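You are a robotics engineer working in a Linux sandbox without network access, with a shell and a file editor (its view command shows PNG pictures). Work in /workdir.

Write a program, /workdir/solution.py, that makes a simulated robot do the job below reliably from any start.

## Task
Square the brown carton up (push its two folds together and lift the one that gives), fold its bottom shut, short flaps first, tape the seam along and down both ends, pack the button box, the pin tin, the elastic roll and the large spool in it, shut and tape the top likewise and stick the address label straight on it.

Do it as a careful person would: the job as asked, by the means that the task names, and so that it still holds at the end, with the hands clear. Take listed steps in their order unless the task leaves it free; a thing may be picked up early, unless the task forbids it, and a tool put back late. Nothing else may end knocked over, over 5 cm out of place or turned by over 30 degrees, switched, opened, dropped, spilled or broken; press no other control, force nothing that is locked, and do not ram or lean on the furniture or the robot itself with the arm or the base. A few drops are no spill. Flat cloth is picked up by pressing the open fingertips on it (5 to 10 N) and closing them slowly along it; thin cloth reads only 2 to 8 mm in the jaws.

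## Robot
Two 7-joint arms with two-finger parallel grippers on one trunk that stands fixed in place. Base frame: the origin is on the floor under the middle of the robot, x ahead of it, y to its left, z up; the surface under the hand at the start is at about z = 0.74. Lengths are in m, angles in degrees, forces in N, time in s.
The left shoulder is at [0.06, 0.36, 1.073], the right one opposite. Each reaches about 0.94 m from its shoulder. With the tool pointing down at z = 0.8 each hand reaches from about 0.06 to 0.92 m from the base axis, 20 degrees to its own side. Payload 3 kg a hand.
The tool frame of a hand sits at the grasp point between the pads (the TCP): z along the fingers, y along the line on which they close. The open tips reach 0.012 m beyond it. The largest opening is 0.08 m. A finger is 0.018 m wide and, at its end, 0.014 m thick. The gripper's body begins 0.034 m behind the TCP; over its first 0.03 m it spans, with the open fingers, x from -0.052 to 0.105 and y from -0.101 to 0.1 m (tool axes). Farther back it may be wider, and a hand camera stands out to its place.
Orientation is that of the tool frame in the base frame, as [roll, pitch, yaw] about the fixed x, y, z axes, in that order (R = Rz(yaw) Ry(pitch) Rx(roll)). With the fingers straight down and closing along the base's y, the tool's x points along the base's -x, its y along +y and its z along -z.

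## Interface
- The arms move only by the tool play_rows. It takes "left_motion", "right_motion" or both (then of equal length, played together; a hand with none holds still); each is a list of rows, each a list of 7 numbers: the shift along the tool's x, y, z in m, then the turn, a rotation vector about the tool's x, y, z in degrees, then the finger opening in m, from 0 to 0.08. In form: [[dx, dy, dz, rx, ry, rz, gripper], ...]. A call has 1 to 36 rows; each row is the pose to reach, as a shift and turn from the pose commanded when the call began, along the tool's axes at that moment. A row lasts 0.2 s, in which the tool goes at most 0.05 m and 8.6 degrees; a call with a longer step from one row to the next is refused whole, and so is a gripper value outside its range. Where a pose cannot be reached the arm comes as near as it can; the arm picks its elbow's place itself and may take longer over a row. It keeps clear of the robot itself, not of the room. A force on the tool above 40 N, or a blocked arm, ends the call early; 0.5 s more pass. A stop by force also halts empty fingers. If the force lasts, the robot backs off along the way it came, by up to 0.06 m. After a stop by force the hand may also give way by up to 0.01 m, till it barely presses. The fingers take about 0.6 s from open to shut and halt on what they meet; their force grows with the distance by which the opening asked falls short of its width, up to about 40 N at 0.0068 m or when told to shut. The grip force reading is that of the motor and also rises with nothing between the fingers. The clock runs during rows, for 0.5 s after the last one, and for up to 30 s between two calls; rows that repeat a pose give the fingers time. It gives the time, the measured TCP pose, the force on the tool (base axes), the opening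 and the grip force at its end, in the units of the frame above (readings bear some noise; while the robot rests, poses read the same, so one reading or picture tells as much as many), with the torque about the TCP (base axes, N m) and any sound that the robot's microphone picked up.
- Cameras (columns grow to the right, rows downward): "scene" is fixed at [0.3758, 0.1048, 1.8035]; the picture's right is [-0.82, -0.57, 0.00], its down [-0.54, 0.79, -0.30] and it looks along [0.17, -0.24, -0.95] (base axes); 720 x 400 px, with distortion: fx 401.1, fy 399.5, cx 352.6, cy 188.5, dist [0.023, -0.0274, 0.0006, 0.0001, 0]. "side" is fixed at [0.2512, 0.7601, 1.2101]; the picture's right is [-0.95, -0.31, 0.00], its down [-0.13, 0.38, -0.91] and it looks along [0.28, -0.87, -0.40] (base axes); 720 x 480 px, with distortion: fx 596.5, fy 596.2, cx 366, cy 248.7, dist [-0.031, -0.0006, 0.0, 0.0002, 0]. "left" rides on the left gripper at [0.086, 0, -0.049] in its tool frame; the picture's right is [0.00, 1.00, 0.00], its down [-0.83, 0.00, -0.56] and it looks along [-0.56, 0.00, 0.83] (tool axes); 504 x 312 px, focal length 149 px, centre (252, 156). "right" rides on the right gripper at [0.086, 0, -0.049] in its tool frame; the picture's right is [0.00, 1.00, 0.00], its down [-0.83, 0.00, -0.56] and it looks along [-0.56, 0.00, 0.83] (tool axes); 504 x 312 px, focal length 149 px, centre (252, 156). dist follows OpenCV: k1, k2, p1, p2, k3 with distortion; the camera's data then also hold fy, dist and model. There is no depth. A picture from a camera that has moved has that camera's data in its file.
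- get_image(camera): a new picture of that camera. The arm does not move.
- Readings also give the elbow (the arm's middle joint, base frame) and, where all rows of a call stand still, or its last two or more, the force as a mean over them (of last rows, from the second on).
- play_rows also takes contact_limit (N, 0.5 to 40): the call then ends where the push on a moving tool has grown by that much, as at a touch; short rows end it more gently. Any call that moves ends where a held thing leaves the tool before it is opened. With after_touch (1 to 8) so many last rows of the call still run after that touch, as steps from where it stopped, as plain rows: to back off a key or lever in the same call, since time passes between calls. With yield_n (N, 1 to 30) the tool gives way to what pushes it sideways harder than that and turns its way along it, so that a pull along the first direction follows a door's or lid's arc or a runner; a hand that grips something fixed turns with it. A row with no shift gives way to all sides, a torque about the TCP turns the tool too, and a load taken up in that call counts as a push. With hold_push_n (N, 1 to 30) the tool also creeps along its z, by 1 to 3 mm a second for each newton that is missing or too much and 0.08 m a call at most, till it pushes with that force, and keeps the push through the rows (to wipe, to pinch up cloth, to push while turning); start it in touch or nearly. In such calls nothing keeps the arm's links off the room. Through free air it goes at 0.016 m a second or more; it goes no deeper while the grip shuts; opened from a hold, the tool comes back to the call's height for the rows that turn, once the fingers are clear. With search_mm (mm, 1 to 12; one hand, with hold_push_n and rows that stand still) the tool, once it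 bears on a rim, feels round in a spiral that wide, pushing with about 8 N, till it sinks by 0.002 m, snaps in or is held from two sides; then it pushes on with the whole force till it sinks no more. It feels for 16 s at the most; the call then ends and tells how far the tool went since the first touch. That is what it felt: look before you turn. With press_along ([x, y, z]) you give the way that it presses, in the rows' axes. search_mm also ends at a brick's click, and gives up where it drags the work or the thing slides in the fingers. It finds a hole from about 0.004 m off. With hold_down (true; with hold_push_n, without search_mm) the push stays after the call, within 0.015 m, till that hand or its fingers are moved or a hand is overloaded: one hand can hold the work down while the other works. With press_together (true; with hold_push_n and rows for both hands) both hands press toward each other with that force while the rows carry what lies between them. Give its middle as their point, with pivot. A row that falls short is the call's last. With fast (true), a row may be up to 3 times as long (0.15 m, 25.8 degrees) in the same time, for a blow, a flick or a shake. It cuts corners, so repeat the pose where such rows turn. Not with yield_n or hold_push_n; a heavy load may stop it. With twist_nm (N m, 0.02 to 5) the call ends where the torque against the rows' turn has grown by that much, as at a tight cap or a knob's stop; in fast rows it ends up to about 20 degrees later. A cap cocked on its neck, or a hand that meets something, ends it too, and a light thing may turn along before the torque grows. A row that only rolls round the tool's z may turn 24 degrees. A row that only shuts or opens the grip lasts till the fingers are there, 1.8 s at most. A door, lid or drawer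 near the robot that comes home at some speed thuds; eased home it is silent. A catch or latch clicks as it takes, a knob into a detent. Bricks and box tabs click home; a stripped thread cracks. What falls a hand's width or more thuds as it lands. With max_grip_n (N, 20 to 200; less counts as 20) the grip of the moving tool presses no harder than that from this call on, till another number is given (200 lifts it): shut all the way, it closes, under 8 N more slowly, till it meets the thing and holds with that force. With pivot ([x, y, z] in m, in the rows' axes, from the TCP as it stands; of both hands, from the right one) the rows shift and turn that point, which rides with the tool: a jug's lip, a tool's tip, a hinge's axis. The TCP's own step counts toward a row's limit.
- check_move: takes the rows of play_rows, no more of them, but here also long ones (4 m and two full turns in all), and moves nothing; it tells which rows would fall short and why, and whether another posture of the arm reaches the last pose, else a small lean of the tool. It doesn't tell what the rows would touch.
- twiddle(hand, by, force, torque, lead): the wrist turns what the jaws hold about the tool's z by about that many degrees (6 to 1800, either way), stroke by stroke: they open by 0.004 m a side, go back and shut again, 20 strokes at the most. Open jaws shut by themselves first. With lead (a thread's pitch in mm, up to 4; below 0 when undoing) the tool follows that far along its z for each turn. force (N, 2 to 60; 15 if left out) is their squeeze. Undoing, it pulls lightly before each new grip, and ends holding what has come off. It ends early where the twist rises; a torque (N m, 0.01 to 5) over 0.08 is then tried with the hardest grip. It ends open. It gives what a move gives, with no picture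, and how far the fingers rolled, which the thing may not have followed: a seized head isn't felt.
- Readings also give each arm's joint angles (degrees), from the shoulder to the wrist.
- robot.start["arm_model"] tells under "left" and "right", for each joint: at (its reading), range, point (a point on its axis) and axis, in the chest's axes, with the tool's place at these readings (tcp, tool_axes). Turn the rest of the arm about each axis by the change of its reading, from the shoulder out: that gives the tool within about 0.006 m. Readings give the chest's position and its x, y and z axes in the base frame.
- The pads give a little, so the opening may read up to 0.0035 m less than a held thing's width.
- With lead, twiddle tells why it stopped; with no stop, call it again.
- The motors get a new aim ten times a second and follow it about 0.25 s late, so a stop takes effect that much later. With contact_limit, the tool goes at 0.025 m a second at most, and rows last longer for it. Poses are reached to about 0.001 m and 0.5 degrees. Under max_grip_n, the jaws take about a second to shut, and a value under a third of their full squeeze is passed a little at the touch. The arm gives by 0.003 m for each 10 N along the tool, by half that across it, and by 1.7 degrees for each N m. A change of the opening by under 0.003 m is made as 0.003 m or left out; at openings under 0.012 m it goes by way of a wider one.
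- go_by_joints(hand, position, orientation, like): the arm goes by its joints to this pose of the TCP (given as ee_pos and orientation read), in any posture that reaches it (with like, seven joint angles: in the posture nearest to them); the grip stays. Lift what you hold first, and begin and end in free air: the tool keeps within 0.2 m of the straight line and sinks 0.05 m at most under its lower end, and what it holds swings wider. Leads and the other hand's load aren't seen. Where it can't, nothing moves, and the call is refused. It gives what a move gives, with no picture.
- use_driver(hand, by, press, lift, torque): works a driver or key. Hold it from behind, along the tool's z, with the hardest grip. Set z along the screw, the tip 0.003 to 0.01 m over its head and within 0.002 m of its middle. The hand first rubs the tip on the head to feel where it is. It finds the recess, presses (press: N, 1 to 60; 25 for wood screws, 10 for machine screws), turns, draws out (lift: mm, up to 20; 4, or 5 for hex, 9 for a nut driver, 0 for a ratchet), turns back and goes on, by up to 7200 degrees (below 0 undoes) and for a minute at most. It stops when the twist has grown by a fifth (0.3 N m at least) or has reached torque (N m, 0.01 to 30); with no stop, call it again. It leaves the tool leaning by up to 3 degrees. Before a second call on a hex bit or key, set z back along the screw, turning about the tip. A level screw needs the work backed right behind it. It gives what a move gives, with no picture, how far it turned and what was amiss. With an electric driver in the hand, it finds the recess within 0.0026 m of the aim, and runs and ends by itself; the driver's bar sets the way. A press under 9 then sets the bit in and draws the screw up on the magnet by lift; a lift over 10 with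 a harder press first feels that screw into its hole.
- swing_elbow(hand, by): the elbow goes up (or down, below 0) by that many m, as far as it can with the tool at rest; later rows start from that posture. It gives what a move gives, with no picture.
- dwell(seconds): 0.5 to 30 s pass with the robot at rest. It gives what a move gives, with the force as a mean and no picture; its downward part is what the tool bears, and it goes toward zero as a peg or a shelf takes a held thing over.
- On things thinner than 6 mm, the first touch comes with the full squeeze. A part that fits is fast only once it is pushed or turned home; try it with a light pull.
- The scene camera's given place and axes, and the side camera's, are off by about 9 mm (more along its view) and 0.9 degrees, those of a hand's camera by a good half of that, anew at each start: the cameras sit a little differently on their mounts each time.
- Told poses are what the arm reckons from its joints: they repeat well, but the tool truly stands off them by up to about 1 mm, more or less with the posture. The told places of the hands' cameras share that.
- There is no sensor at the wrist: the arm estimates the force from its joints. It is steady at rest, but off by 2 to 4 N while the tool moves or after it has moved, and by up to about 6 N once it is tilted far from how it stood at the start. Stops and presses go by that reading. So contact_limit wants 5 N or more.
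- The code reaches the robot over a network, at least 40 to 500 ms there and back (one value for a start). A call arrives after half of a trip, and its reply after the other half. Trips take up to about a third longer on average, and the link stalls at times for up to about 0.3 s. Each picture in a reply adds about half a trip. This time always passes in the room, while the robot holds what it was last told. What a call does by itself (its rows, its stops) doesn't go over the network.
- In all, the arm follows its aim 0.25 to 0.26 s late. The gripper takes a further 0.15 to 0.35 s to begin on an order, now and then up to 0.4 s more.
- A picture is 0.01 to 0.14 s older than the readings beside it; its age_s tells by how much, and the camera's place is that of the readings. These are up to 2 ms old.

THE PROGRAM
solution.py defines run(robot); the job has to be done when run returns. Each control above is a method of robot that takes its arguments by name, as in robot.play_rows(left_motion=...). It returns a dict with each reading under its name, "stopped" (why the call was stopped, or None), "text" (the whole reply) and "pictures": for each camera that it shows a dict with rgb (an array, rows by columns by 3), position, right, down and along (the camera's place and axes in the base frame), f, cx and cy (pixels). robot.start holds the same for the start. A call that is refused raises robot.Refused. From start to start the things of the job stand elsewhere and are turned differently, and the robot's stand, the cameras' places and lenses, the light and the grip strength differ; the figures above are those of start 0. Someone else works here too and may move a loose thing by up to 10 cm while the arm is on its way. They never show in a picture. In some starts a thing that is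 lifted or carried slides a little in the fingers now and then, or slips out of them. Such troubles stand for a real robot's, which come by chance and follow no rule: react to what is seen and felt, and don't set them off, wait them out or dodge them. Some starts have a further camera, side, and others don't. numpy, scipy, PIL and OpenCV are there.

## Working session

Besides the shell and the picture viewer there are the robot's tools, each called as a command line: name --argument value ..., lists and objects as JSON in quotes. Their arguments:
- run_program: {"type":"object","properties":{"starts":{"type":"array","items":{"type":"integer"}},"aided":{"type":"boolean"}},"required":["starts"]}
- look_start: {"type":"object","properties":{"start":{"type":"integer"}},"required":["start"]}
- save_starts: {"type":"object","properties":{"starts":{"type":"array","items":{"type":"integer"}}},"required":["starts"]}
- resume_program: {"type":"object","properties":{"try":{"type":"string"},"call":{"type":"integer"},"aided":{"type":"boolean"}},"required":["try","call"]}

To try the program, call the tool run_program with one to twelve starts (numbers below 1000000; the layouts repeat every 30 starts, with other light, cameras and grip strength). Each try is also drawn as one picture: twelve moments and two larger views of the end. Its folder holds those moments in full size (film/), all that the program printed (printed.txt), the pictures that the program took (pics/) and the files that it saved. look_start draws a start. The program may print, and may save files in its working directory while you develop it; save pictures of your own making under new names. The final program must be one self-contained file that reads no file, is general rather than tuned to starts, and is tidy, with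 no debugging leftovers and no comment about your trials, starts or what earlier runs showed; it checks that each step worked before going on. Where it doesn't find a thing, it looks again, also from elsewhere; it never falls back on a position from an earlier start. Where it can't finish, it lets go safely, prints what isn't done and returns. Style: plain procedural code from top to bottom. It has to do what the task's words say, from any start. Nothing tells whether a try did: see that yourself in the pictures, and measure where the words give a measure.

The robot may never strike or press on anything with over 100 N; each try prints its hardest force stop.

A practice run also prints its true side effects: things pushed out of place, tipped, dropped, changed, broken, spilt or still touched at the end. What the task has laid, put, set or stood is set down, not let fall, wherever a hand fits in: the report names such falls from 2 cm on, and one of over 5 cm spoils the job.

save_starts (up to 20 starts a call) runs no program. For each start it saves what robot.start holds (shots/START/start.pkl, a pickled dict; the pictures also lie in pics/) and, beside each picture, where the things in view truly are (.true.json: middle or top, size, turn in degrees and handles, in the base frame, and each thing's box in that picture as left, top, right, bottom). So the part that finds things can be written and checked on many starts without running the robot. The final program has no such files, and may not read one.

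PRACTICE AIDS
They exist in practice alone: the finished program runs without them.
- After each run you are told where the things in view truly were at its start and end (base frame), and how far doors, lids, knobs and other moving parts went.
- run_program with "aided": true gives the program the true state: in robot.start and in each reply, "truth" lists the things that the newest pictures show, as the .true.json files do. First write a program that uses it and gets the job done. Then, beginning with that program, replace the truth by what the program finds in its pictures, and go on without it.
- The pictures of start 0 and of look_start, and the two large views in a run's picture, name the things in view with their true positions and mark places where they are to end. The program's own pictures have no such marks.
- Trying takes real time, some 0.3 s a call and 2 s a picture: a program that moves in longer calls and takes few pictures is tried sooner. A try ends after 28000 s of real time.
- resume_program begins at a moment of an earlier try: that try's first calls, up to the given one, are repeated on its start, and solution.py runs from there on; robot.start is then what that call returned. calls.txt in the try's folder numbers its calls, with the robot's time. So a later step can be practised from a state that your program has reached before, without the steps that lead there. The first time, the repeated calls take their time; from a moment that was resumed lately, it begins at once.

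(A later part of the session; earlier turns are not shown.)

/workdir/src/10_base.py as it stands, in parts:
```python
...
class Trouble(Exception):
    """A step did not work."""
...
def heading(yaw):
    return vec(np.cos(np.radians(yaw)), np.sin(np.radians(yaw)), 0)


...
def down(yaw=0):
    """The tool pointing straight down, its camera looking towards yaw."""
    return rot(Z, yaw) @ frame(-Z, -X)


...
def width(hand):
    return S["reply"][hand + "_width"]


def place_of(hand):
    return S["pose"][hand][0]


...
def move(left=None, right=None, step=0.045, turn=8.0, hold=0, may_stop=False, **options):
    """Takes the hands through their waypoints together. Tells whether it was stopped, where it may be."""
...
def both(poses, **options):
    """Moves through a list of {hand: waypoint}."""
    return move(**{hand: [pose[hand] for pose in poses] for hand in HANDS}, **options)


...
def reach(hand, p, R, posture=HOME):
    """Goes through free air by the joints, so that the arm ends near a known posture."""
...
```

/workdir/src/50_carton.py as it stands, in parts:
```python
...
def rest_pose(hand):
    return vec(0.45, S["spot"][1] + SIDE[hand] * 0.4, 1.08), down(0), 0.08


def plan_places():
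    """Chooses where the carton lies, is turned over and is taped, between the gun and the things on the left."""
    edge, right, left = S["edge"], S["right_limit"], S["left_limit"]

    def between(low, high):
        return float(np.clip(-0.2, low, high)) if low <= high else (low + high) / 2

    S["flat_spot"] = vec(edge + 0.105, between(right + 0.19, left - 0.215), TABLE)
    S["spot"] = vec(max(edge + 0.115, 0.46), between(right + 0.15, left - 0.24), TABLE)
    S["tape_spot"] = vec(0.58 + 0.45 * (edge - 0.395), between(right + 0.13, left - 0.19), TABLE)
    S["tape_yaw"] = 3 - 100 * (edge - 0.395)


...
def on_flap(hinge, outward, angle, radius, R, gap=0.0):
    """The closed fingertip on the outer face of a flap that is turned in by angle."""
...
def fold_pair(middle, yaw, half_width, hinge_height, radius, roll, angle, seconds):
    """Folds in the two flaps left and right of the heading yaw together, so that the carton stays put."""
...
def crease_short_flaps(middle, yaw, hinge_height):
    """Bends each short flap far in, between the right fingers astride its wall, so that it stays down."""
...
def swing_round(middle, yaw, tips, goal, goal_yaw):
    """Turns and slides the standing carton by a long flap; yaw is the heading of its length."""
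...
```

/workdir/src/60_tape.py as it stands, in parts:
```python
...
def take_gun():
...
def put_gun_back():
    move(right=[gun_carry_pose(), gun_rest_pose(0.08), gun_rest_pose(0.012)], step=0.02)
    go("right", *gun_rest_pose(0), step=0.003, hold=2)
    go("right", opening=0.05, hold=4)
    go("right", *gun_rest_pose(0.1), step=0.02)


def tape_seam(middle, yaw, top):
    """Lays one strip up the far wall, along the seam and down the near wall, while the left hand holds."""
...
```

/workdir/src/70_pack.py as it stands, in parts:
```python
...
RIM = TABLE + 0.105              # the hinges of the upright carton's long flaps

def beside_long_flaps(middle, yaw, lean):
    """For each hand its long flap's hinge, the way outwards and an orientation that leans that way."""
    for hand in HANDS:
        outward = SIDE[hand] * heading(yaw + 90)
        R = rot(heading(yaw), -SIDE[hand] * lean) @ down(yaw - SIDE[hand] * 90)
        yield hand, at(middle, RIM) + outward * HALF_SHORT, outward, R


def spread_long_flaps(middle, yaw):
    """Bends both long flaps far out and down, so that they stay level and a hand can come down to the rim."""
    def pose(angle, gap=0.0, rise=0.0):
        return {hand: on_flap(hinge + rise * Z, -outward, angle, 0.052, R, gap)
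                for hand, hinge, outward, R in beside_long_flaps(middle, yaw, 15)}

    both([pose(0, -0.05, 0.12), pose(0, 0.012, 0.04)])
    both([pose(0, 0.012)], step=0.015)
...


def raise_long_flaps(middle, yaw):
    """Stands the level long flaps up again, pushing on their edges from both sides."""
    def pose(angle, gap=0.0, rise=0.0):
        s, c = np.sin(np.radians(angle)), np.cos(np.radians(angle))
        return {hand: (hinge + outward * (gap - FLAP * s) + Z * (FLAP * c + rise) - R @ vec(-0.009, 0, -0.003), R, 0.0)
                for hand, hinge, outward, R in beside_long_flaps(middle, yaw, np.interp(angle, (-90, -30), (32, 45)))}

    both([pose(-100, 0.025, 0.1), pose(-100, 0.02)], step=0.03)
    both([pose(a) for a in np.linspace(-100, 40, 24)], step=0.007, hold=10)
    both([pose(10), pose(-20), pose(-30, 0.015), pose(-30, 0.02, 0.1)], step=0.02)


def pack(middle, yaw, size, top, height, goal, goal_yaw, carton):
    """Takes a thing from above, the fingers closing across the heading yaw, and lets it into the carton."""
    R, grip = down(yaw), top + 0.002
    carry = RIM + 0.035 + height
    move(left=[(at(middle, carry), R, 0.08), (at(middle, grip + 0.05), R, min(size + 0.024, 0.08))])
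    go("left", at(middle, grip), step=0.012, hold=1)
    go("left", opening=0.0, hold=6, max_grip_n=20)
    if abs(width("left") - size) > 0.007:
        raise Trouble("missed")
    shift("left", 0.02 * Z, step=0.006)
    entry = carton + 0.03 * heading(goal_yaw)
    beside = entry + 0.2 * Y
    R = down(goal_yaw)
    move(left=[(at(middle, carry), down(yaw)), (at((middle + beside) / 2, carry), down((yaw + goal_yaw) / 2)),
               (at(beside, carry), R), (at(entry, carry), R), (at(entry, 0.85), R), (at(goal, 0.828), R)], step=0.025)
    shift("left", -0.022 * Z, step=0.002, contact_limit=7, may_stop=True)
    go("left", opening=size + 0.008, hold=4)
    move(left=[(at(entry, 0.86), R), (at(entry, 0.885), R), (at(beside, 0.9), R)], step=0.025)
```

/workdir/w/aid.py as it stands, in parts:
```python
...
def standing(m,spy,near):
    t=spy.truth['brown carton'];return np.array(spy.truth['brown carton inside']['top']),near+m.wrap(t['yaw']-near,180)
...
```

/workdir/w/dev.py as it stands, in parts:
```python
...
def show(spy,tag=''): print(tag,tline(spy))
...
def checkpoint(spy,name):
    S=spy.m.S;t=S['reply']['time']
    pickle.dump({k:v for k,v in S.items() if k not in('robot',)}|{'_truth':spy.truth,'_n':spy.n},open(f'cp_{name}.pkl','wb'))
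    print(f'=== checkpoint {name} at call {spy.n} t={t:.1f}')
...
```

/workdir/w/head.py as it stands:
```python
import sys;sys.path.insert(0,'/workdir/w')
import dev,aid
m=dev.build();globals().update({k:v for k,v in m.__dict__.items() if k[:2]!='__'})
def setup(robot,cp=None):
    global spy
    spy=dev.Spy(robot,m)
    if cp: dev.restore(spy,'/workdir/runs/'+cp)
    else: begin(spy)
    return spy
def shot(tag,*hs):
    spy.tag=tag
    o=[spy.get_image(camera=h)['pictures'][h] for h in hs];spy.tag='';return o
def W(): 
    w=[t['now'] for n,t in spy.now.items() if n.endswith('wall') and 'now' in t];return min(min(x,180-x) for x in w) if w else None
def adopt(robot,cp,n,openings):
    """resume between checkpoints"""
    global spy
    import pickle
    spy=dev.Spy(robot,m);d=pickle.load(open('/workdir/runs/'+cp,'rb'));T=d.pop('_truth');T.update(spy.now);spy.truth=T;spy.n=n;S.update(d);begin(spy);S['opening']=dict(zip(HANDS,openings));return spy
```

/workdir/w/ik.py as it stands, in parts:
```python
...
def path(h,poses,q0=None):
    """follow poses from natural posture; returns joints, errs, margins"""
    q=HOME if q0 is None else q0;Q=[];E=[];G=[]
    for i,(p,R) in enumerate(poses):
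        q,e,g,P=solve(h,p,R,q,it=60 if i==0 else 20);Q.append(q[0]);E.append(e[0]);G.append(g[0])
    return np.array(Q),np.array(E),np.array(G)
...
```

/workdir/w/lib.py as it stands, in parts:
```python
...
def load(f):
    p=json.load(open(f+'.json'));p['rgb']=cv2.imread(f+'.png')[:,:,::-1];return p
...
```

View /workdir/w/a.png

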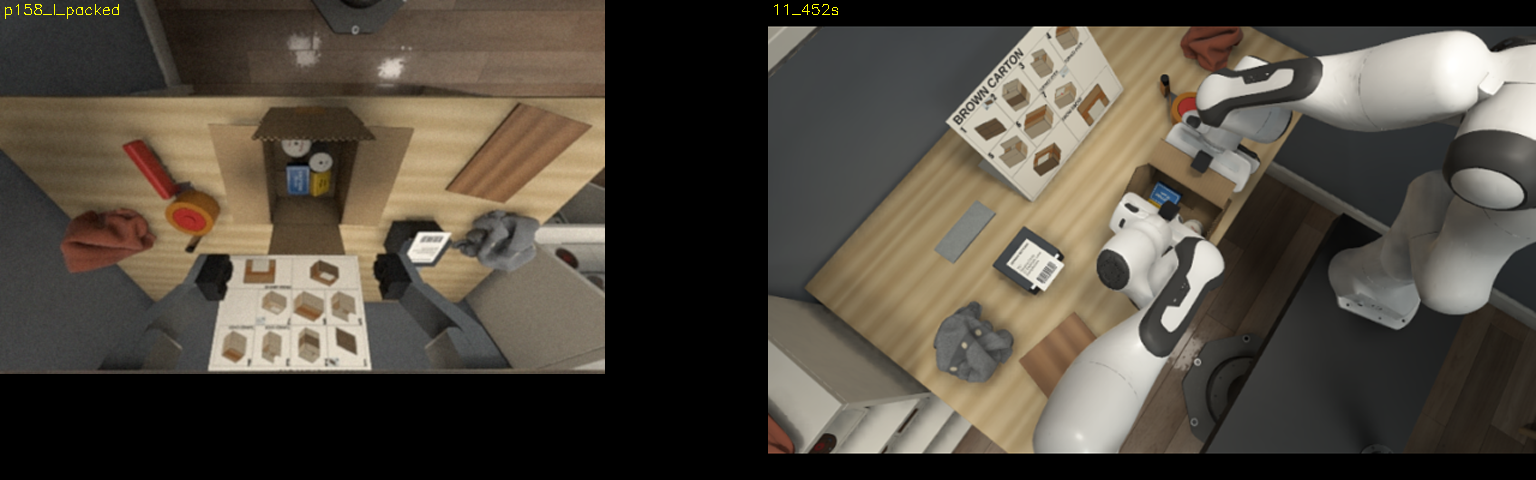

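```bash
cd /workdir; python3 - <<'E'
s=open('src/70_pack.py').read()
i=s.index('def beside_long_flaps');j=s.index('def pack(')
s=s[:i]+'''def spread_long_flaps(middle, yaw):
    """Bends both long flaps far out and down, so that they stay level and a hand can come down to the rim."""
    def pose(angle, gap=0.0, rise=0.0):
        poses = {}
        for hand in HANDS:
            outward = SIDE[hand] * heading(yaw + 90)
            R = rot(heading(yaw), -SIDE[hand] * 15) @ down(yaw - SIDE[hand] * 90)
            poses[hand] = on_flap(at(middle, RIM + rise) + outward * HALF_SHORT, -outward, angle, 0.052, R, gap)
        return poses

    both([pose(0, -0.05, 0.12), pose(0, 0.012, 0.04)])
    both([pose(0, 0.012)], step=0.015)
    both([pose(a) for a in np.linspace(0, 156, 24)], step=0.008, hold=15)
    both([pose(a) for a in np.linspace(156, 80, 10)] + [pose(80, 0.02, 0.1)], step=0.02)


def raise_long_flap(hand, middle, yaw):
    """Stands the level long flap on the hand's side up again, turning it about its hinge between the fingers."""
    outward = SIDE[hand] * heading(yaw + 90)
    hinge = at(middle, RIM) + outward * HALF_SHORT + 0.03 * heading(yaw)

    def way(angle):
        return rot(heading(yaw), SIDE[hand] * angle) @ Z

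    def pose(angle, lean, back=0.0):
        """The flap at angle between the fingers, which lean by lean; both count inwards from the upright."""
        gap = 0.035 * np.sin(np.radians(lean - angle))
        p = hinge + 0.035 * way(angle) + (TIP + back) * way(lean) - gap / 2 * way(lean + 90)
        return p, rot(heading(yaw), SIDE[hand] * lean) @ down(yaw)

    move(**{hand: [pose(-87, -30, 0.13) + (0.06,), pose(-87, -30, 0.04)]})
    go(hand, *pose(-87, -30), step=0.012)
    go(hand, opening=0.032, hold=2)
    move(**{hand: [pose(a, a + 57) for a in (-77, -67, -57)]}, turn=4, hold=1)
    move(**{hand: [pose(a, 0) + (g,) for a, g in ((-45, 0.026), (-30, 0.018), (-15, 0.0), (0, 0.0))]}, step=0.02, hold=3)
    if not 0.001 < width(hand) < 0.008:
        raise Trouble("the long flap is not between the fingers")
    move(**{hand: [pose(a, a) for a in (9, 18, 27)]}, turn=4, hold=20)
    move(**{hand: [pose(a, a) for a in (15, 0, -12)]})
    go(hand, opening=0.04, hold=2)
    go(hand, *pose(-12, -12, 0.09))


'''+s[j:]
open('src/70_pack.py','w').write(s)
E
cat > solution.py <<'E'
import sys;sys.path.insert(0,'/workdir/w')
from head import *
def run(robot):
    spy=setup(robot,'063_start0/cp_spool.pkl')
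    c,yaw=aid.standing(m,spy,0)
    go('left',at(place_of('left'),1.0),down(0),0.08)
    raise_long_flap('left',c,yaw);dev.show(spy);reach('left',*rest_pose('left')[:2])
    c,yaw=aid.standing(m,spy,0)
    raise_long_flap('right',c,yaw);dev.show(spy);dev.checkpoint(spy,'raised')
    c,yaw=aid.standing(m,spy,0);go('right',at(c,1.05)-0.08*X,down(0),0.08);shot('raised','right')
    swing_round(c,yaw,0.915,S['spot'],90);dev.show(spy);dev.checkpoint(spy,'swung')
    reach('right',*rest_pose('right')[:2])
    c,yaw=aid.standing(m,spy,90);fold_pair(c,yaw-90,HALF_LONG,0.841,0.045,0,105,0.5);dev.show(spy)
    reach('left',*rest_pose('left')[:2])
    c,yaw=aid.standing(m,spy,90);crease_short_flaps(c,yaw-90,0.841);dev.show(spy);dev.checkpoint(spy,'creased')
E
```

```text
(no output)
```

resume_program --try "063_start0" --call 155 --aided true

```text
start 0: the program crashed; ended at 448 s after 7 calls; force stops 0; side effects: button box was let fall 4 cm into its place; pin tin was let fall 4 cm into its place; picture: runs/064_start0/film.png
truly, at the start (base frame, m): brown carton middle [0.58, -0.15, 0.742], turned -90.0 degrees; button box middle [0.453, 0.183, 0.76], turned -11.0 degrees; brown carton inside top [0.535, -0.15, 0.813], turned -90.0 degrees; pin tin middle [0.554, 0.158, 0.758], turned -19.0 degrees; elastic roll middle [0.474, 0.268, 0.76], turned -14.0 degrees; large spool middle [0.575, 0.244, 0.776], turned -14.0 degrees; address label middle [0.719, 0.07, 0.815], turned -90.0 degrees; notions board middle [0.514, 0.213, 0.744], turned -14.0 degrees; grey cardigan middle [0.745, 0.309, 0.768], its own corners (two of the hem, then the upper outer ends) [[0.753, 0.383, 0.743], [0.815, 0.23, 0.743], [0.744, 0.255, 0.745], [0.688, 0.311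, 0.742]], the middle of its top edge [0.802, 0.337, 0.742], 16% lying open; brown carton back top flap middle [0.666, -0.29, 0.751], turned to 0.0 degrees (shut 90.0, open 0.0); brown carton back wall middle [0.58, -0.29, 0.751], turned to 178.0 degrees (shut 90.0, open 0.0); brown carton back bottom flap middle [0.494, -0.29, 0.751], turned to 0.0 degrees (shut 90.0, open 0.0); label feeder middle [0.745, 0.07, 0.777], turned -90.0 degrees; brown carton front top flap middle [0.666, -0.15, 0.742], turned to 0.0 degrees (shut 90.0, open 0.0); brown carton left top flap middle [0.662, -0.12, 0.748], turned to 0.0 degrees (shut 90.0, open 0.0); brown carton left wall middle [0.58, -0.12, 0.748], turned to 2.0 degrees (shut 90.0, open 0.0)
truly, at the end (base frame, m): brown carton middle [0.505, -0.189, 0.792], turned -3.0 degrees; button box middle [0.543, -0.28, 0.759], turned -2.0 degrees; pin tin middle [0.549, -0.215, 0.769], turned -4.0 degrees; elastic roll middle [0.474, 0.268, 0.76], turned -14.0 degrees; large spool middle [0.482, -0.236, 0.774], turned -17.0 degrees; address label middle [0.719, 0.07, 0.815], turned -90.0 degrees; brown carton front top flap middle [0.507, -0.156, 0.856], turned to -69.3 degrees (shut 90.0, open 0.0); brown carton right top flap middle [0.604, -0.267, 0.875], turned to -0.0 degrees (shut 90.0, open 0.0); brown carton right wall middle [0.604, -0.267, 0.792], turned to 88.7 degrees (shut 90.0, open 0.0); brown carton front bottom flap middle [0.503, -0.225, 0.742], turned to 90.2 degrees (shut 90.0, open 0.0); brown carton left top flap middle [0.401, -0.255, 0.875], turned to 0.1 degrees (shut 90.0, open 0.0); brown carton right bottom flap middle [0.568, -0.266, 0.746], turned to 89.8 degrees (shut 90.0, open 0.0); brown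 carton left wall middle [0.401, -0.255, 0.792], turned to 88.7 degrees (shut 90.0, open 0.0); brown carton left bottom flap middle [0.436, -0.257, 0.746], turned to 89.8 degrees (shut 90.0, open 0.0); brown carton back wall middle [0.5, -0.333, 0.793], turned to 91.3 degrees (shut 90.0, open 0.0); brown carton back bottom flap middle [0.502, -0.297, 0.742], turned to 89.9 degrees (shut 90.0, open 0.0)
truly, parts that move: brown carton back top flap turns from 90 (shut) to 0 (open) degrees: 0 at the start, -154.8 to 0.7 on the way, -89.5 at the end; brown carton back wall turns from 90 (shut) to 0 (open) degrees: 178 at the start, 91.3 to 178 on the way, 91.3 at the end; brown carton back bottom flap turns from 90 (shut) to 0 (open) degrees: 0 at the start, 0 to 90 on the way, 89.9 at the end; brown carton front top flap turns from 90 (shut) to 0 (open) degrees: 0 at the start, -149.1 to 0.9 on the way, -69.3 at the end; brown carton left top flap turns from 90 (shut) to 0 (open) degrees: 0 at the start, 0 to 0.1 on the way, 0.1 at the end; brown carton left wall turns from 90 (shut) to 0 (open) degrees: 2 at the start, 2 to 88.7 on the way, 88.7 at the end; brown carton right top flap turns from 90 (shut) to 0 (open) degrees: -0 at the start, -0 to -0 on the way, -0 at the end; brown carton right wall turns from 90 (shut) to 0 (open) degrees: 88.7 at the start, 88.7 to 88.7 on the way, 88.7 at the end
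Traceback (most recent call last):
  File "solution.py", line 7, in run
    raise_long_flap('left',c,yaw);dev.show(spy);reach('left',*rest_pose('left')[:2])
    ~~~~~~~~~~~~~~~^^^^^^^^^^^^^^
  File "main", line 536, in raise_long_flap
m.Trouble: the long flap is not between the fingers
```

```bash
cd /workdir; cat runs/064_start0/log.txt | cut -c1-330; python3 - <<'E'
import pickle
d=pickle.load(open('runs/063_start0/cp_spool.pkl','rb'))
for n,t in d['_truth'].items():
    if 'carton' in n and ('top' in n or 'inside' in n or n=='brown carton'):print(n,{k:v for k,v in t.items() if k not in('name','box')})
E
```

```text
#156 t=437 run:6 L[ 0.479 -0.038 0.989] F[-1 0 0] w79.9 j[ 34 10 9 118 -2 51 29] e1.37  C[0.506,-0.157,0.792] -2/90 Bf=90 Bl=90 Br=90 Tf=-87 Wb=91 Wl=89 Wr=89
#157 t=438 run:6 L[ 0.48 -0.037 0.998] F[1 0 1] w79.9 j[ 35 10 8 118 -1 52 44] e1.37  C[0.506,-0.157,0.792] -2/90 Bf=90 Bl=90 Br=90 Tf=-87 Wb=91 Wl=89 Wr=89
#158 t=440 raise_long_flap:530 L[ 0.538 -0.083 0.883] F[0 0 2] w59.8 j[ 27 28 15 115 44 25 -1] e1.31  C[0.506,-0.157,0.792] -2/90 Bb=90 Bf=90 Bl=90 Br=90 Tf=-87 Wl=89 Wr=89
#159 t=441 raise_long_flap:531 L[ 0.537 -0.103 0.848] F[-1 1 3] w59.8 j[ 28 34 16 112 44 21 -1] e1.29  C[0.506,-0.157,0.792] -2/90 Bb=90 Bf=90 Bl=90 Br=90 Tf=-87 Wl=89 Wr=89
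#160 t=444 raise_long_flap:532 L[ 0.537 -0.104 0.849] F[-1 1 4] w32.3 j[ 28 34 16 112 45 21 -1] e1.29  C[0.506,-0.157,0.792] -2/90 Bb=90 Bf=90 Bl=90 Br=90 Tf=-87 Wl=89 Wr=89
#161 t=446 raise_long_flap:533 L[ 0.537 -0.112 0.874] F[-1 0 1] w32.0 j[ 54 35 -10 99 8 46 38] e1.29  C[0.506,-0.158,0.793] -2/90 Bb=90 Bf=90 Bl=90 Br=90 Tf=-61 Wl=89 Wr=89
#162 t=448 raise_long_flap:534 L[ 0.535 -0.157 0.891] F[-1 0 2] w0.3 j[55 38 -9 90 8 51 41] e1.27  C[0.505,-0.189,0.792] -3/90 Bf=90 Bl=90 Br=90 Tf=-69 Wb=91 Wl=89 Wr=89
brown carton {'centre': [0.509, -0.156, 0.792], 'size': [0.2, 0.101, 0.004], 'yaw': -1.0, 'tilt': 90, 'foot_top_z': [0.742, 0.843]}
brown carton inside {'top': [0.507, -0.228, 0.748], 'size': [0.188, 0.128], 'yaw': -1.0}
brown carton back top flap {'centre': [0.515, -0.347, 0.844], 'handles': [[0.516, -0.374, 0.844]], 'moves': 'turns', 'axis': [-1.0, -0.02, 0.0], 'pivot': [0.514, -0.311, 0.843], 'now': -89.2, 'shut_open': [90.0, 0.0]}
brown carton front top flap {'centre': [0.509, -0.121, 0.845], 'handles': [[0.51, -0.093, 0.847]], 'moves': 'turns', 'axis': [1.0, -0.02, 0.0], 'pivot': [0.509, -0.156, 0.843], 'now': -86.6, 'shut_open': [90.0, 0.0]}
brown carton left top flap {'centre': [0.407, -0.226, 0.875], 'handles': [[0.407, -0.226, 0.902]], 'moves': 'turns', 'axis': [0.0, 1.0, 0.0], 'pivot': [0.406, -0.226, 0.839], 'now': 0.1, 'shut_open': [90.0, 0.0]}
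brown carton right top flap {'centre': [0.61, -0.23, 0.875], 'handles': [[0.61, -0.23, 0.902]], 'moves': 'turns', 'axis': [0.0, -1.0, 0.0], 'pivot': [0.61, -0.231, 0.839], 'now': -0.0, 'shut_open': [90.0, 0.0]}
```

```bash
cd /workdir; python3 - <<'E'
s=open('src/70_pack.py').read()
s=s.replace('''    move(**{hand: [pose(a, 0) + (g,) for a, g in ((-45, 0.026), (-30, 0.018), (-15, 0.0), (0, 0.0))]}, step=0.02, hold=3)
''','''    move(**{hand: [pose(-np.degrees(np.arcsin(g / 0.035)), 0) + (g,) for g in np.linspace(0.026, 0.012, 5)]},
         step=0.0025)
    go(hand, *pose(0, 0), 0.0, step=0.003, hold=3)
''')
open('src/70_pack.py','w').write(s)
E
```

```text
(no output)
```

resume_program --try "063_start0" --call 155 --aided true

```text
start 0: the program crashed; ended at 453 s after 8 calls; force stops 0; side effects: np carton front top is still touched; button box was let fall 4 cm into its place; pin tin was let fall 4 cm into its place; picture: runs/065_start0/film.png
truly, at the start (base frame, m): brown carton middle [0.58, -0.15, 0.742], turned -90.0 degrees; button box middle [0.453, 0.183, 0.76], turned -11.0 degrees; brown carton inside top [0.535, -0.15, 0.813], turned -90.0 degrees; pin tin middle [0.554, 0.158, 0.758], turned -19.0 degrees; elastic roll middle [0.474, 0.268, 0.76], turned -14.0 degrees; large spool middle [0.575, 0.244, 0.776], turned -14.0 degrees; address label middle [0.719, 0.07, 0.815], turned -90.0 degrees; notions board middle [0.514, 0.213, 0.744], turned -14.0 degrees; grey cardigan middle [0.745, 0.309, 0.768], its own corners (two of the hem, then the upper outer ends) [[0.753, 0.383, 0.743], [0.815, 0.23, 0.743], [0.744, 0.255, 0.745], [0.688, 0.311, 0.742]], the middle of its top edge [0.802, 0.337, 0.742], 16%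 lying open; brown carton back top flap middle [0.666, -0.29, 0.751], turned to 0.0 degrees (shut 90.0, open 0.0); brown carton back wall middle [0.58, -0.29, 0.751], turned to 178.0 degrees (shut 90.0, open 0.0); brown carton back bottom flap middle [0.494, -0.29, 0.751], turned to 0.0 degrees (shut 90.0, open 0.0); label feeder middle [0.745, 0.07, 0.777], turned -90.0 degrees; brown carton front top flap middle [0.666, -0.15, 0.742], turned to 0.0 degrees (shut 90.0, open 0.0); brown carton left top flap middle [0.662, -0.12, 0.748], turned to 0.0 degrees (shut 90.0, open 0.0); brown carton left wall middle [0.58, -0.12, 0.748], turned to 2.0 degrees (shut 90.0, open 0.0)
truly, at the end (base frame, m): brown carton middle [0.507, -0.191, 0.792], turned -2.0 degrees; button box middle [0.547, -0.281, 0.759], turned -1.0 degrees; brown carton inside top [0.504, -0.263, 0.748], turned -2.0 degrees; pin tin middle [0.552, -0.216, 0.769], turned -3.0 degrees; elastic roll middle [0.474, 0.268, 0.76], turned -14.0 degrees; large spool middle [0.484, -0.238, 0.774], turned -15.0 degrees; address label middle [0.719, 0.07, 0.815], turned -90.0 degrees; brown carton front top flap middle [0.507, -0.17, 0.872], turned to -35.0 degrees (shut 90.0, open 0.0); brown carton right top flap middle [0.608, -0.266, 0.875], turned to -0.0 degrees (shut 90.0, open 0.0); brown carton right wall middle [0.608, -0.266, 0.792], turned to 88.7 degrees (shut 90.0, open 0.0); brown carton left top flap middle [0.404, -0.259, 0.875], turned to 0.1 degrees (shut 90.0, open 0.0); brown carton front bottom flap middle [0.505, -0.227, 0.742], turned to 90.1 degrees (shut 90.0, open 0.0); brown carton right bottom flap middle [0.572, -0.266, 0.745], turned to 89.8 degrees (shut 90.0, open 0.0); brown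 carton left wall middle [0.404, -0.259, 0.792], turned to 88.7 degrees (shut 90.0, open 0.0); brown carton left bottom flap middle [0.44, -0.26, 0.746], turned to 89.8 degrees (shut 90.0, open 0.0); brown carton back wall middle [0.505, -0.335, 0.792], turned to 91.3 degrees (shut 90.0, open 0.0)
truly, parts that move: brown carton back top flap turns from 90 (shut) to 0 (open) degrees: 0 at the start, 0 to 0 on the way, 0 at the end; brown carton back wall turns from 90 (shut) to 0 (open) degrees: 178 at the start, 91.3 to 178 on the way, 91.3 at the end; brown carton back bottom flap turns from 90 (shut) to 0 (open) degrees: 0 at the start, 0 to 89.9 on the way, 89.9 at the end; brown carton front top flap turns from 90 (shut) to 0 (open) degrees: 0 at the start, -86.6 to 0 on the way, -35 at the end; brown carton left top flap turns from 90 (shut) to 0 (open) degrees: 0 at the start, 0 to 0.1 on the way, 0.1 at the end; brown carton left wall turns from 90 (shut) to 0 (open) degrees: 2 at the start, 2 to 88.7 on the way, 88.7 at the end; brown carton front bottom flap turns from 90 (shut) to 0 (open) degrees: 90.2 at the start, 90.1 to 90.2 on the way, 90.1 at the end; brown carton right top flap turns from 90 (shut) to 0 (open) degrees: -0 at the start, -0 to -0 on the way, -0 at the end
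Traceback (most recent call last):
  File "solution.py", line 7, in run
    raise_long_flap('left',c,yaw);dev.show(spy);reach('left',*rest_pose('left')[:2])
    ~~~~~~~~~~~~~~~^^^^^^^^^^^^^^
  File "main", line 538, in raise_long_flap
m.Trouble: the long flap is not between the fingers
```

```bash
cd /workdir; cat runs/065_start0/log.txt | cut -c1-330|tail -4; ls runs/065_start0/film runs/065_start0/pics | head -30
```

```text
#160 t=444 raise_long_flap:532 L[ 0.537 -0.104 0.849] F[-1 1 4] w32.3 j[ 28 34 16 112 44 21 -1] e1.29  C[0.506,-0.157,0.792] -2/90 Bb=90 Bf=90 Bl=90 Br=90 Tf=-87 Wl=89 Wr=89
#161 t=446 raise_long_flap:533 L[ 0.537 -0.113 0.874] F[-1 0 1] w32.3 j[ 54 35 -10 99 8 46 38] e1.29  C[0.506,-0.157,0.792] -2/90 Bb=90 Bf=90 Bl=90 Br=90 Tf=-59 Wl=89 Wr=89
#162 t=450 raise_long_flap:534 L[ 0.536 -0.138 0.893] F[0 6 9] w15.6 j[54 36 -9 94 8 50 40] e1.28  C[0.507,-0.175,0.792] -2/90 Bf=90 Bl=90 Br=90 Tf=-39 Wb=91 Wl=89 Wr=89
#163 t=453 raise_long_flap:536 L[ 0.537 -0.157 0.896] F[ 0 4 12] w13.6 j[55 38 -9 90 8 52 41] e1.27  C[0.507,-0.191,0.792] -2/90 Bf=90 Bl=90 Br=90 Tf=-35 Wb=91 Wl=89 Wr=89
runs/065_start0/film:
00_429s.png
01_429s.png
02_429s.png
03_453s.png
04_453s.png
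05_453s.png
06_453s.png
07_453s.png
08_453s.png
09_453s.png
10_453s.png
11_453s.pngls: cannot access 'runs/065_start0/pics': No such file or directory
```

```bash
cd /workdir; python3 - <<'E'
s=open('src/70_pack.py').read()
i=s.index('    def pose(angle, lean, back');j=s.index('def pack(')
s=s[:i]+'''    def pose(angle, lean, depth):
        """The flap's edge on the outer finger, depth from its tip; angle and lean count inwards from the upright."""
        gap = 0.025 * np.tan(np.radians(lean - angle))
        p = hinge + FLAP * way(angle) + (TIP - depth) * way(lean) + gap / 2 * way(lean + 90)
        return p, rot(heading(yaw), SIDE[hand] * lean) @ down(yaw)

    move(**{hand: [pose(-87, -32, -0.1) + (0.066,), pose(-87, -32, -0.015)]})
    go(hand, *pose(-87, -32, 0.026), step=0.012)
    go(hand, opening=0.039, hold=2)
    move(**{hand: [pose(-32 - np.degrees(np.arctan((g - CARD) / 0.025)), -32, 0.023) + (g,)
                   for g in np.linspace(0.033, 0.013, 6)]}, step=0.003)
    go(hand, *pose(-32, -32, 0.021), 0.0, step=0.004, hold=3)
    if not 0.001 < width(hand) < 0.008:
        raise Trouble("the long flap is not between the fingers")
    move(**{hand: [pose(a, a, 0.021) for a in range(-22, 29, 10)]}, turn=5, hold=20)
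    move(**{hand: [pose(a, a, 0.021) for a in (15, 0, -12)]})
    go(hand, opening=0.04, hold=2)
    go(hand, *pose(-12, -12, -0.06))


'''+s[j:]
open('src/70_pack.py','w').write(s)
E
```

```text
(no output)
```

resume_program --try "063_start0" --call 155 --aided true

```text
start 0: the program ran to its end; ended at 552 s after 50 calls; force stops 0; side effects: none; picture: runs/066_start0/film.png
truly, at the start (base frame, m): brown carton middle [0.58, -0.15, 0.742], turned -90.0 degrees; button box middle [0.453, 0.183, 0.76], turned -11.0 degrees; brown carton inside top [0.535, -0.15, 0.813], turned -90.0 degrees; pin tin middle [0.554, 0.158, 0.758], turned -19.0 degrees; elastic roll middle [0.474, 0.268, 0.76], turned -14.0 degrees; large spool middle [0.575, 0.244, 0.776], turned -14.0 degrees; address label middle [0.719, 0.07, 0.815], turned -90.0 degrees; notions board middle [0.514, 0.213, 0.744], turned -14.0 degrees; grey cardigan middle [0.745, 0.309, 0.768], its own corners (two of the hem, then the upper outer ends) [[0.753, 0.383, 0.743], [0.815, 0.23, 0.743], [0.744, 0.255, 0.745], [0.688, 0.311, 0.742]], the middle of its top edge [0.802, 0.337, 0.742], 16% lying open; brown carton back top flap middle [0.666, -0.29, 0.751], turned to 0.0 degrees (shut 90.0, open 0.0); brown carton back wall middle [0.58, -0.29, 0.751], turned to 178.0 degrees (shut 90.0, open 0.0); brown carton back bottom flap middle [0.494, -0.29, 0.751], turned to 0.0 degrees (shut 90.0, open 0.0); label feeder middle [0.745, 0.07, 0.777], turned -90.0 degrees; brown carton front top flap middle [0.666, -0.15, 0.742], turned to 0.0 degrees (shut 90.0, open 0.0); brown carton left top flap middle [0.662, -0.12, 0.748], turned to 0.0 degrees (shut 90.0, open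 0.0); brown carton left wall middle [0.58, -0.12, 0.748], turned to 2.0 degrees (shut 90.0, open 0.0)
truly, at the end (base frame, m): brown carton middle [0.435, -0.235, 0.792], turned 87.0 degrees; button box middle [0.529, -0.195, 0.759], turned 88.0 degrees; brown carton inside top [0.507, -0.239, 0.748], turned 87.0 degrees; pin tin middle [0.462, -0.187, 0.769], turned 87.0 degrees; elastic roll middle [0.474, 0.268, 0.76], turned -14.0 degrees; large spool middle [0.483, -0.251, 0.774], turned 73.0 degrees; address label middle [0.719, 0.07, 0.815], turned -90.0 degrees; brown carton left top flap middle [0.503, -0.303, 0.844], turned to 82.8 degrees (shut 90.0, open 0.0); brown carton front top flap middle [0.436, -0.235, 0.879], turned to 2.0 degrees (shut 90.0, open 0.0); brown carton left wall middle [0.503, -0.339, 0.793], turned to 88.7 degrees (shut 90.0, open 0.0); brown carton back top flap middle [0.587, -0.239, 0.878], turned to -12.9 degrees (shut 90.0, open 0.0); brown carton left bottom flap middle [0.504, -0.303, 0.746], turned to 89.7 degrees (shut 90.0, open 0.0); brown carton right top flap middle [0.511, -0.17, 0.847], turned to 78.1 degrees (shut 90.0, open 0.0); brown carton back wall middle [0.579, -0.239, 0.793], turned to 91.3 degrees (shut 90.0, open 0.0); brown carton front bottom flap middle [0.471, -0.237, 0.742], turned to 89.9 degrees (shut 90.0, open 0.0); brown carton back bottom flap middle [0.544, -0.237, 0.742], turned to 89.8 degrees (shut 90.0, open 0.0)
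truly, parts that move: brown carton back top flap turns from 90 (shut) to 0 (open) degrees: 0 at the start, -88.8 to 24.3 on the way, -12.9 at the end; brown carton back wall turns from 90 (shut) to 0 (open) degrees: 178 at the start, 91.3 to 178 on the way, 91.3 at the end; brown carton back bottom flap turns from 90 (shut) to 0 (open) degrees: 0 at the start, 0 to 89.9 on the way, 89.8 at the end; brown carton front top flap turns from 90 (shut) to 0 (open) degrees: 0 at the start, -88.4 to 25.8 on the way, 2 at the end; brown carton left top flap turns from 90 (shut) to 0 (open) degrees: 0 at the start, 0 to 139.3 on the way, 82.8 at the end; brown carton left wall turns from 90 (shut) to 0 (open) degrees: 2 at the start, 2 to 88.7 on the way, 88.7 at the end; brown carton front bottom flap turns from 90 (shut) to 0 (open) degrees: 90.2 at the start, 89.9 to 90.2 on the way, 89.9 at the end; brown carton right top flap turns from 90 (shut) to 0 (open) degrees: -0 at the start, -0 to 131.7 on the way, 78.1 at the end
 C[0.507,-0.154,0.792] -2/90 Bf=90 Br=90 Tb=-89 Tf=-13 Wb=91 Wl=89 Wr=89
 C[0.509,-0.158,0.792] -2/90 Bb=90 Br=90 Tb=-13 Tf=-13 Wb=91 Wl=89 Wr=89
=== checkpoint raised at call 176 t=488.5
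 C[0.437,-0.229,0.792] 90/90 Bf=90 Bl=90 Tb=-13 Wb=91 Wl=89 Wr=89
=== checkpoint swung at call 184 t=502.0
 C[0.437,-0.233,0.792] 90/90 Bl=90 Br=90 Tb=-13 Tl=50 Tr=51 Wb=91 Wl=89 Wr=89
 C[0.435,-0.235,0.792] 87/90 Bb=90 Bf=90 Bl=90 Tb=-13 Tf=2 Tl=83 Tr=78 Wb=91 Wl=89
=== checkpoint creased at call 205 t=551.8
```

```bash
cd /workdir; cat runs/066_start0/log.txt | cut -c1-300 | sed -n '30,60p'
cat > solution.py <<'E'
import sys;sys.path.insert(0,'/workdir/w')
from head import *
def run(robot):
    spy=setup(robot,'066_start0/cp_creased.pkl')
    go('right',opening=0.05,max_grip_n=200)
    c,yaw=aid.standing(m,spy,90);go('right',at(c,1.05)-0.08*X,down(0),0.08);shot('creased','right')
    print(S['tape_spot'],S['tape_yaw'])
    swing_round(c,yaw,0.915,S['tape_spot'],S['tape_yaw']);dev.show(spy)
    reach('right',*rest_pose('right')[:2])
    c,yaw=aid.standing(m,spy,0)
    fold_pair(c,yaw,HALF_SHORT,0.845,0.055,90,98,4);dev.show(spy);dev.checkpoint(spy,'folded')
    reach('left',*rest_pose('left')[:2])
    take_gun();dev.checkpoint(spy,'gun')
    c,yaw=aid.standing(m,spy,0)
    tape_seam(c,yaw,0.847);dev.show(spy);dev.checkpoint(spy,'taped')
    put_gun_back();dev.checkpoint(spy,'back')
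    reach('left',*rest_pose('left')[:2])
    go('right',at(c,1.05)-0.08*X,down(0),0.08);shot('taped','right')
    R=aim(0,20);go('right',at(c,0.93)-0.25*X,R);shot('near','right')
    go('right',at(c,1.05)-0.08*X,down(0));go('right',at(c,1.0)+0.12*X,down(180));shot('far','right')
    reach('right',*rest_pose('right')[:2]);dev.checkpoint(spy,'looked')
E
```

```text
#186 t=507 fold_pair:365 L[ 0.509 -0.088 0.895] F[0 0 3] w0.0 j[ 29 24 13 119 86 30 -36] e1.33 R[ 0.509 -0.371 0.896] F[2 2 4] w0.0 j[ -1 12 -16 136 56 66 -57] e1.37  C[0.437,-0.229,0.792] 90/90 Bl=90 Br=90 Tb=-13 Wb=91 Wl=89 Wr=89
#187 t=513 fold_pair:366 L[ 0.51 -0.164 0.853] F[-1 3 7] w0.0 j[ 34 37 15 106 86 24 -34] e1.28 R[ 0.51 -0.293 0.854] F[ 1 -2 7] w0.0 j[ 4 15 -10 139 66 57 -59] e1.36  C[0.437,-0.233,0.792] 90/90 Bl=90 Br=90 Tb=-13 Tl=97 Tr=99 Wb=91 Wl=89 Wr=89
#188 t=516 fold_pair:367 L[ 0.509 -0.067 0.984] F[1 0 2] w0.0 j[ 28 12 12 124 75 34 -23] e1.36 R[ 0.509 -0.392 0.985] F[2 1 1] w0.0 j[ -3 1 -17 135 47 73 -47] e1.39  C[0.437,-0.233,0.792] 90/90 Bl=90 Br=90 Tb=-13 Tl=50 Tr=51 Wb=91 Wl=89 Wr=89
#189 t=519 reach:206 L[0.45 0.17 1.08] F[ 0 -2 1] w0.0 j[ 21 -20 4 139 2 61 24] e1.40  C[0.437,-0.233,0.792] 90/90 Bf=90 Bl=90 Tb=-13 Tl=50 Tr=51 Wb=91 Wl=89
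#190 t=522 crease_short_flaps:376 R[ 0.474 -0.143 0.908] F[-1 2 1] w42.2 j[ 16 2 12 144 -1 34 28] e1.39  C[0.437,-0.233,0.792] 90/90 Bb=90 Bf=90 Br=90 Tb=-13 Tl=50 Tr=51 Wb=91 Wr=89
#191 t=523 crease_short_flaps:377 R[ 0.474 -0.142 0.847] F[-1 -1 4] w42.5 j[ 16 12 11 144 -6 25 32] e1.37  C[0.437,-0.231,0.792] 90/90 Bb=90 Bf=90 Br=90 Tb=-13 Tl=49 Tr=100 Wb=91 Wr=89
#192 t=525 crease_short_flaps:378 R[ 0.474 -0.141 0.83 ] F[0 0 6] w42.2 j[ 17 14 10 143 -7 23 33] e1.36  C[0.437,-0.231,0.792] 90/90 Bb=90 Bf=90 Br=90 Tb=-13 Tl=49 Tr=124 Wb=91 Wr=89
#193 t=527 crease_short_flaps:380 R[ 0.473 -0.143 0.83 ] F[0 1 1] w29.6 j[ 16 14 10 144 -6 23 32] e1.36 !! stopped in row 4 (right hand): the held thing left the tool; the commanded pose is now the measured one C[0.435,-0.232,0.792] 90/90 Bb=90 Bf=90 Br=90 Tb=-13 Tl=49 Tr=130 Wb=91 Wr=89
#194 t=528 crease_short_flaps:380 R[ 0.474 -0.14 0.83 ] F[-1 -2 8] w27.5 j[ 17 14 10 143 -8 24 34] e1.36  C[0.435,-0.23,0.792] 89/90 Bb=90 Bf=90 Br=90 Tb=-13 Tl=49 Tr=132 Wb=91 Wr=89
#195 t=533 crease_short_flaps:381  C[0.435,-0.23,0.792] 89/90 Bb=90 Bf=90 Br=90 Tb=-13 Tl=49 Tr=132 Wb=91 Wr=89
#196 t=534 crease_short_flaps:382 R[ 0.474 -0.14 0.829] F[1 2 6] w42.5 j[ 17 14 10 143 -7 23 33] e1.36  C[0.435,-0.23,0.792] 89/90 Bb=90 Bf=90 Br=90 Tb=-13 Tl=49 Tr=126 Wb=91 Wr=89
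#197 t=536 crease_short_flaps:383 R[ 0.473 -0.14 0.906] F[-2 -2 1] w42.5 j[ 16 3 12 143 -1 34 29] e1.39  C[0.434,-0.224,0.792] 89/90 Bb=90 Bf=90 Br=90 Tb=-13 Tl=49 Tr=78 Wb=91 Wr=89
#198 t=538 crease_short_flaps:376 R[ 0.473 -0.322 0.906] F[2 0 2] w42.5 j[ 5 -5 0 153 0 32 5] e1.40  C[0.434,-0.224,0.792] 89/90 Bb=90 Bf=90 Bl=90 Tb=-13 Tl=49 Tr=78 Wb=91 Wl=89
#199 t=540 crease_short_flaps:377 R[ 0.474 -0.322 0.845] F[ 1 -1 6] w42.5 j[ 4 5 1 154 0 21 5] e1.38  C[0.434,-0.226,0.792] 89/90 Bb=90 Bf=90 Bl=90 Tb=-13 Tl=107 Tr=78 Wb=91 Wl=89
#200 t=541 crease_short_flaps:378 R[ 0.474 -0.322 0.83 ] F[-2 0 11] w42.5 j[ 4 8 1 153 0 19 5] e1.37  C[0.434,-0.226,0.792] 89/90 Bb=90 Bf=90 Bl=90 Tb=-13 Tl=130 Tr=78 Wb=91 Wl=89
#201 t=543 crease_short_flaps:380 R[ 0.474 -0.32 0.83 ] F[0 1 7] w29.9 j[ 4 8 1 153 0 19 5] e1.37  C[0.436,-0.226,0.792] 87/90 Bb=90 Bf=90 Bl=90 Tb=-13 Tl=134 Tr=78 Wb=91 Wl=89
#202 t=544 crease_short_flaps:380 R[ 0.474 -0.323 0.83 ] F[-1 2 8] w22.8 j[ 4 8 1 153 0 19 5] e1.37  C[0.436,-0.23,0.792] 87/90 Bb=90 Bf=90 Bl=90 Tb=-13 Tf=2 Tl=139 Tr=78 Wb=91 Wl=89
#203 t=549 crease_short_flaps:381  C[0.436,-0.23,0.792] 87/90 Bb=90 Bf=90 Bl=90 Tb=-13 Tf=2 Tl=139 Tr=78 Wb=91 Wl=89
#204 t=550 crease_short_flaps:382 R[ 0.474 -0.322 0.829] F[ 0 -2 9] w41.8 j[ 4 8 1 153 1 19 4] e1.37  C[0.436,-0.23,0.792] 87/90 Bb=90 Bf=90 Bl=90 Tb=-13 Tf=2 Tl=128 Tr=78 Wb=91 Wl=89
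#205 t=552 crease_short_flaps:383 R[ 0.473 -0.323 0.906] F[ 0 0 -1] w41.8 j[ 4 -5 1 153 0 32 4] e1.40  C[0.435,-0.235,0.792] 87/90 Bb=90 Bf=90 Bl=90 Tb=-13 Tf=2 Tl=83 Tr=78 Wb=91 Wl=89
```

resume_program --try "066_start0" --call 205 --aided true

```text
start 0: the program crashed; ended at 580 s after 12 calls; force stops 1, the hardest at 47 N; side effects: np carton back top is still touched; np carton front top is still touched; button box was let fall 4 cm into its place; pin tin was let fall 4 cm into its place; picture: runs/067_start0/film.png
truly, at the start (base frame, m): brown carton middle [0.58, -0.15, 0.742], turned -90.0 degrees; button box middle [0.453, 0.183, 0.76], turned -11.0 degrees; brown carton inside top [0.535, -0.15, 0.813], turned -90.0 degrees; pin tin middle [0.554, 0.158, 0.758], turned -19.0 degrees; elastic roll middle [0.474, 0.268, 0.76], turned -14.0 degrees; large spool middle [0.575, 0.244, 0.776], turned -14.0 degrees; address label middle [0.719, 0.07, 0.815], turned -90.0 degrees; notions board middle [0.514, 0.213, 0.744], turned -14.0 degrees; grey cardigan middle [0.745, 0.309, 0.768], its own corners (two of the hem, then the upper outer ends) [[0.753, 0.383, 0.743], [0.815, 0.23, 0.743], [0.744, 0.255, 0.745], [0.688, 0.311, 0.742]], the middle of its top edge [0.802, 0.337, 0.742], 16% lying open; brown carton back top flap middle [0.666, -0.29, 0.751], turned to 0.0 degrees (shut 90.0, open 0.0); brown carton back wall middle [0.58, -0.29, 0.751], turned to 178.0 degrees (shut 90.0, open 0.0); brown carton back bottom flap middle [0.494, -0.29, 0.751], turned to 0.0 degrees (shut 90.0, open 0.0); label feeder middle [0.745, 0.07, 0.777], turned -90.0 degrees; brown carton front top flap middle [0.666, -0.15, 0.742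], turned to 0.0 degrees (shut 90.0, open 0.0); brown carton left top flap middle [0.662, -0.12, 0.748], turned to 0.0 degrees (shut 90.0, open 0.0); brown carton left wall middle [0.58, -0.12, 0.748], turned to 2.0 degrees (shut 90.0, open 0.0)
truly, at the end (base frame, m): brown carton middle [0.576, -0.123, 0.793], turned 3.0 degrees; button box middle [0.624, -0.212, 0.759], turned 3.0 degrees; brown carton inside top [0.579, -0.194, 0.748], turned 3.0 degrees; pin tin middle [0.627, -0.145, 0.769], turned 2.0 degrees; elastic roll middle [0.474, 0.268, 0.76], turned -14.0 degrees; large spool middle [0.564, -0.172, 0.774], turned -11.0 degrees; address label middle [0.719, 0.07, 0.815], turned -90.0 degrees; brown carton back top flap middle [0.584, -0.259, 0.878], turned to 11.0 degrees (shut 90.0, open 0.0); brown carton front top flap middle [0.576, -0.134, 0.877], turned to 19.4 degrees (shut 90.0, open 0.0); brown carton right top flap middle [0.647, -0.192, 0.846], turned to 78.5 degrees (shut 90.0, open 0.0); brown carton back wall middle [0.585, -0.266, 0.793], turned to 90.9 degrees (shut 90.0, open 0.0); brown carton left top flap middle [0.514, -0.197, 0.844], turned to 83.1 degrees (shut 90.0, open 0.0); brown carton right wall middle [0.682, -0.19, 0.793], turned to 89.1 degrees (shut 90.0, open 0.0); brown carton back bottom flap middle [0.583, -0.231, 0.742], turned to 89.8 degrees (shut 90.0, open 0.0); brown carton front bottom flap middle [0.578, -0.158, 0.742], turned to 89.9 degrees (shut 90.0, open 0.0); brown carton left wall middle [0.479, -0.199, 0.793], turned to 89.1 degrees (shut 90.0, open 0.0)
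truly, parts that move: brown carton back top flap turns from 90 (shut) to 0 (open) degrees: 0 at the start, -88.8 to 24.3 on the way, 11 at the end; brown carton back wall turns from 90 (shut) to 0 (open) degrees: 178 at the start, 90.9 to 178 on the way, 90.9 at the end; brown carton back bottom flap turns from 90 (shut) to 0 (open) degrees: 0 at the start, 0 to 89.9 on the way, 89.8 at the end; brown carton front top flap turns from 90 (shut) to 0 (open) degrees: 0 at the start, -88.4 to 25.8 on the way, 19.4 at the end; brown carton left top flap turns from 90 (shut) to 0 (open) degrees: 0 at the start, 0 to 139.3 on the way, 83.1 at the end; brown carton left wall turns from 90 (shut) to 0 (open) degrees: 2 at the start, 2 to 89.1 on the way, 89.1 at the end; brown carton front bottom flap turns from 90 (shut) to 0 (open) degrees: 90.2 at the start, 89.9 to 90.2 on the way, 89.9 at the end; brown carton right top flap turns from 90 (shut) to 0 (open) degrees: -0 at the start, -0 to 131.7 on the way, 78.5 at the end
[ 0.58 -0.2   0.74] 3.0
 C[0.576,-0.127,0.792] 3/90 Bf=90 Bl=90 Tb=-13 Tl=83 Tr=78 Wb=91 Wl=89 Wr=89
Traceback (most recent call last):
  File "solution.py", line 11, in run
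    fold_pair(c,yaw,HALF_SHORT,0.845,0.055,90,98,4);dev.show(spy);dev.checkpoint(spy,'folded')
    ~~~~~~~~~^^^^^^^^^^^^^^^^^^^^^^^^^^^^^^^^^^^^^^
  File "main", line 366, in fold_pair
  File "main", line 193, in both
  File "main", line 176, in move
m.Trouble: stopped in row 15 (left hand): the force on the tool passed its limit at 47 N (the readings are from after the stop); the commanded pose is now the measured one
```

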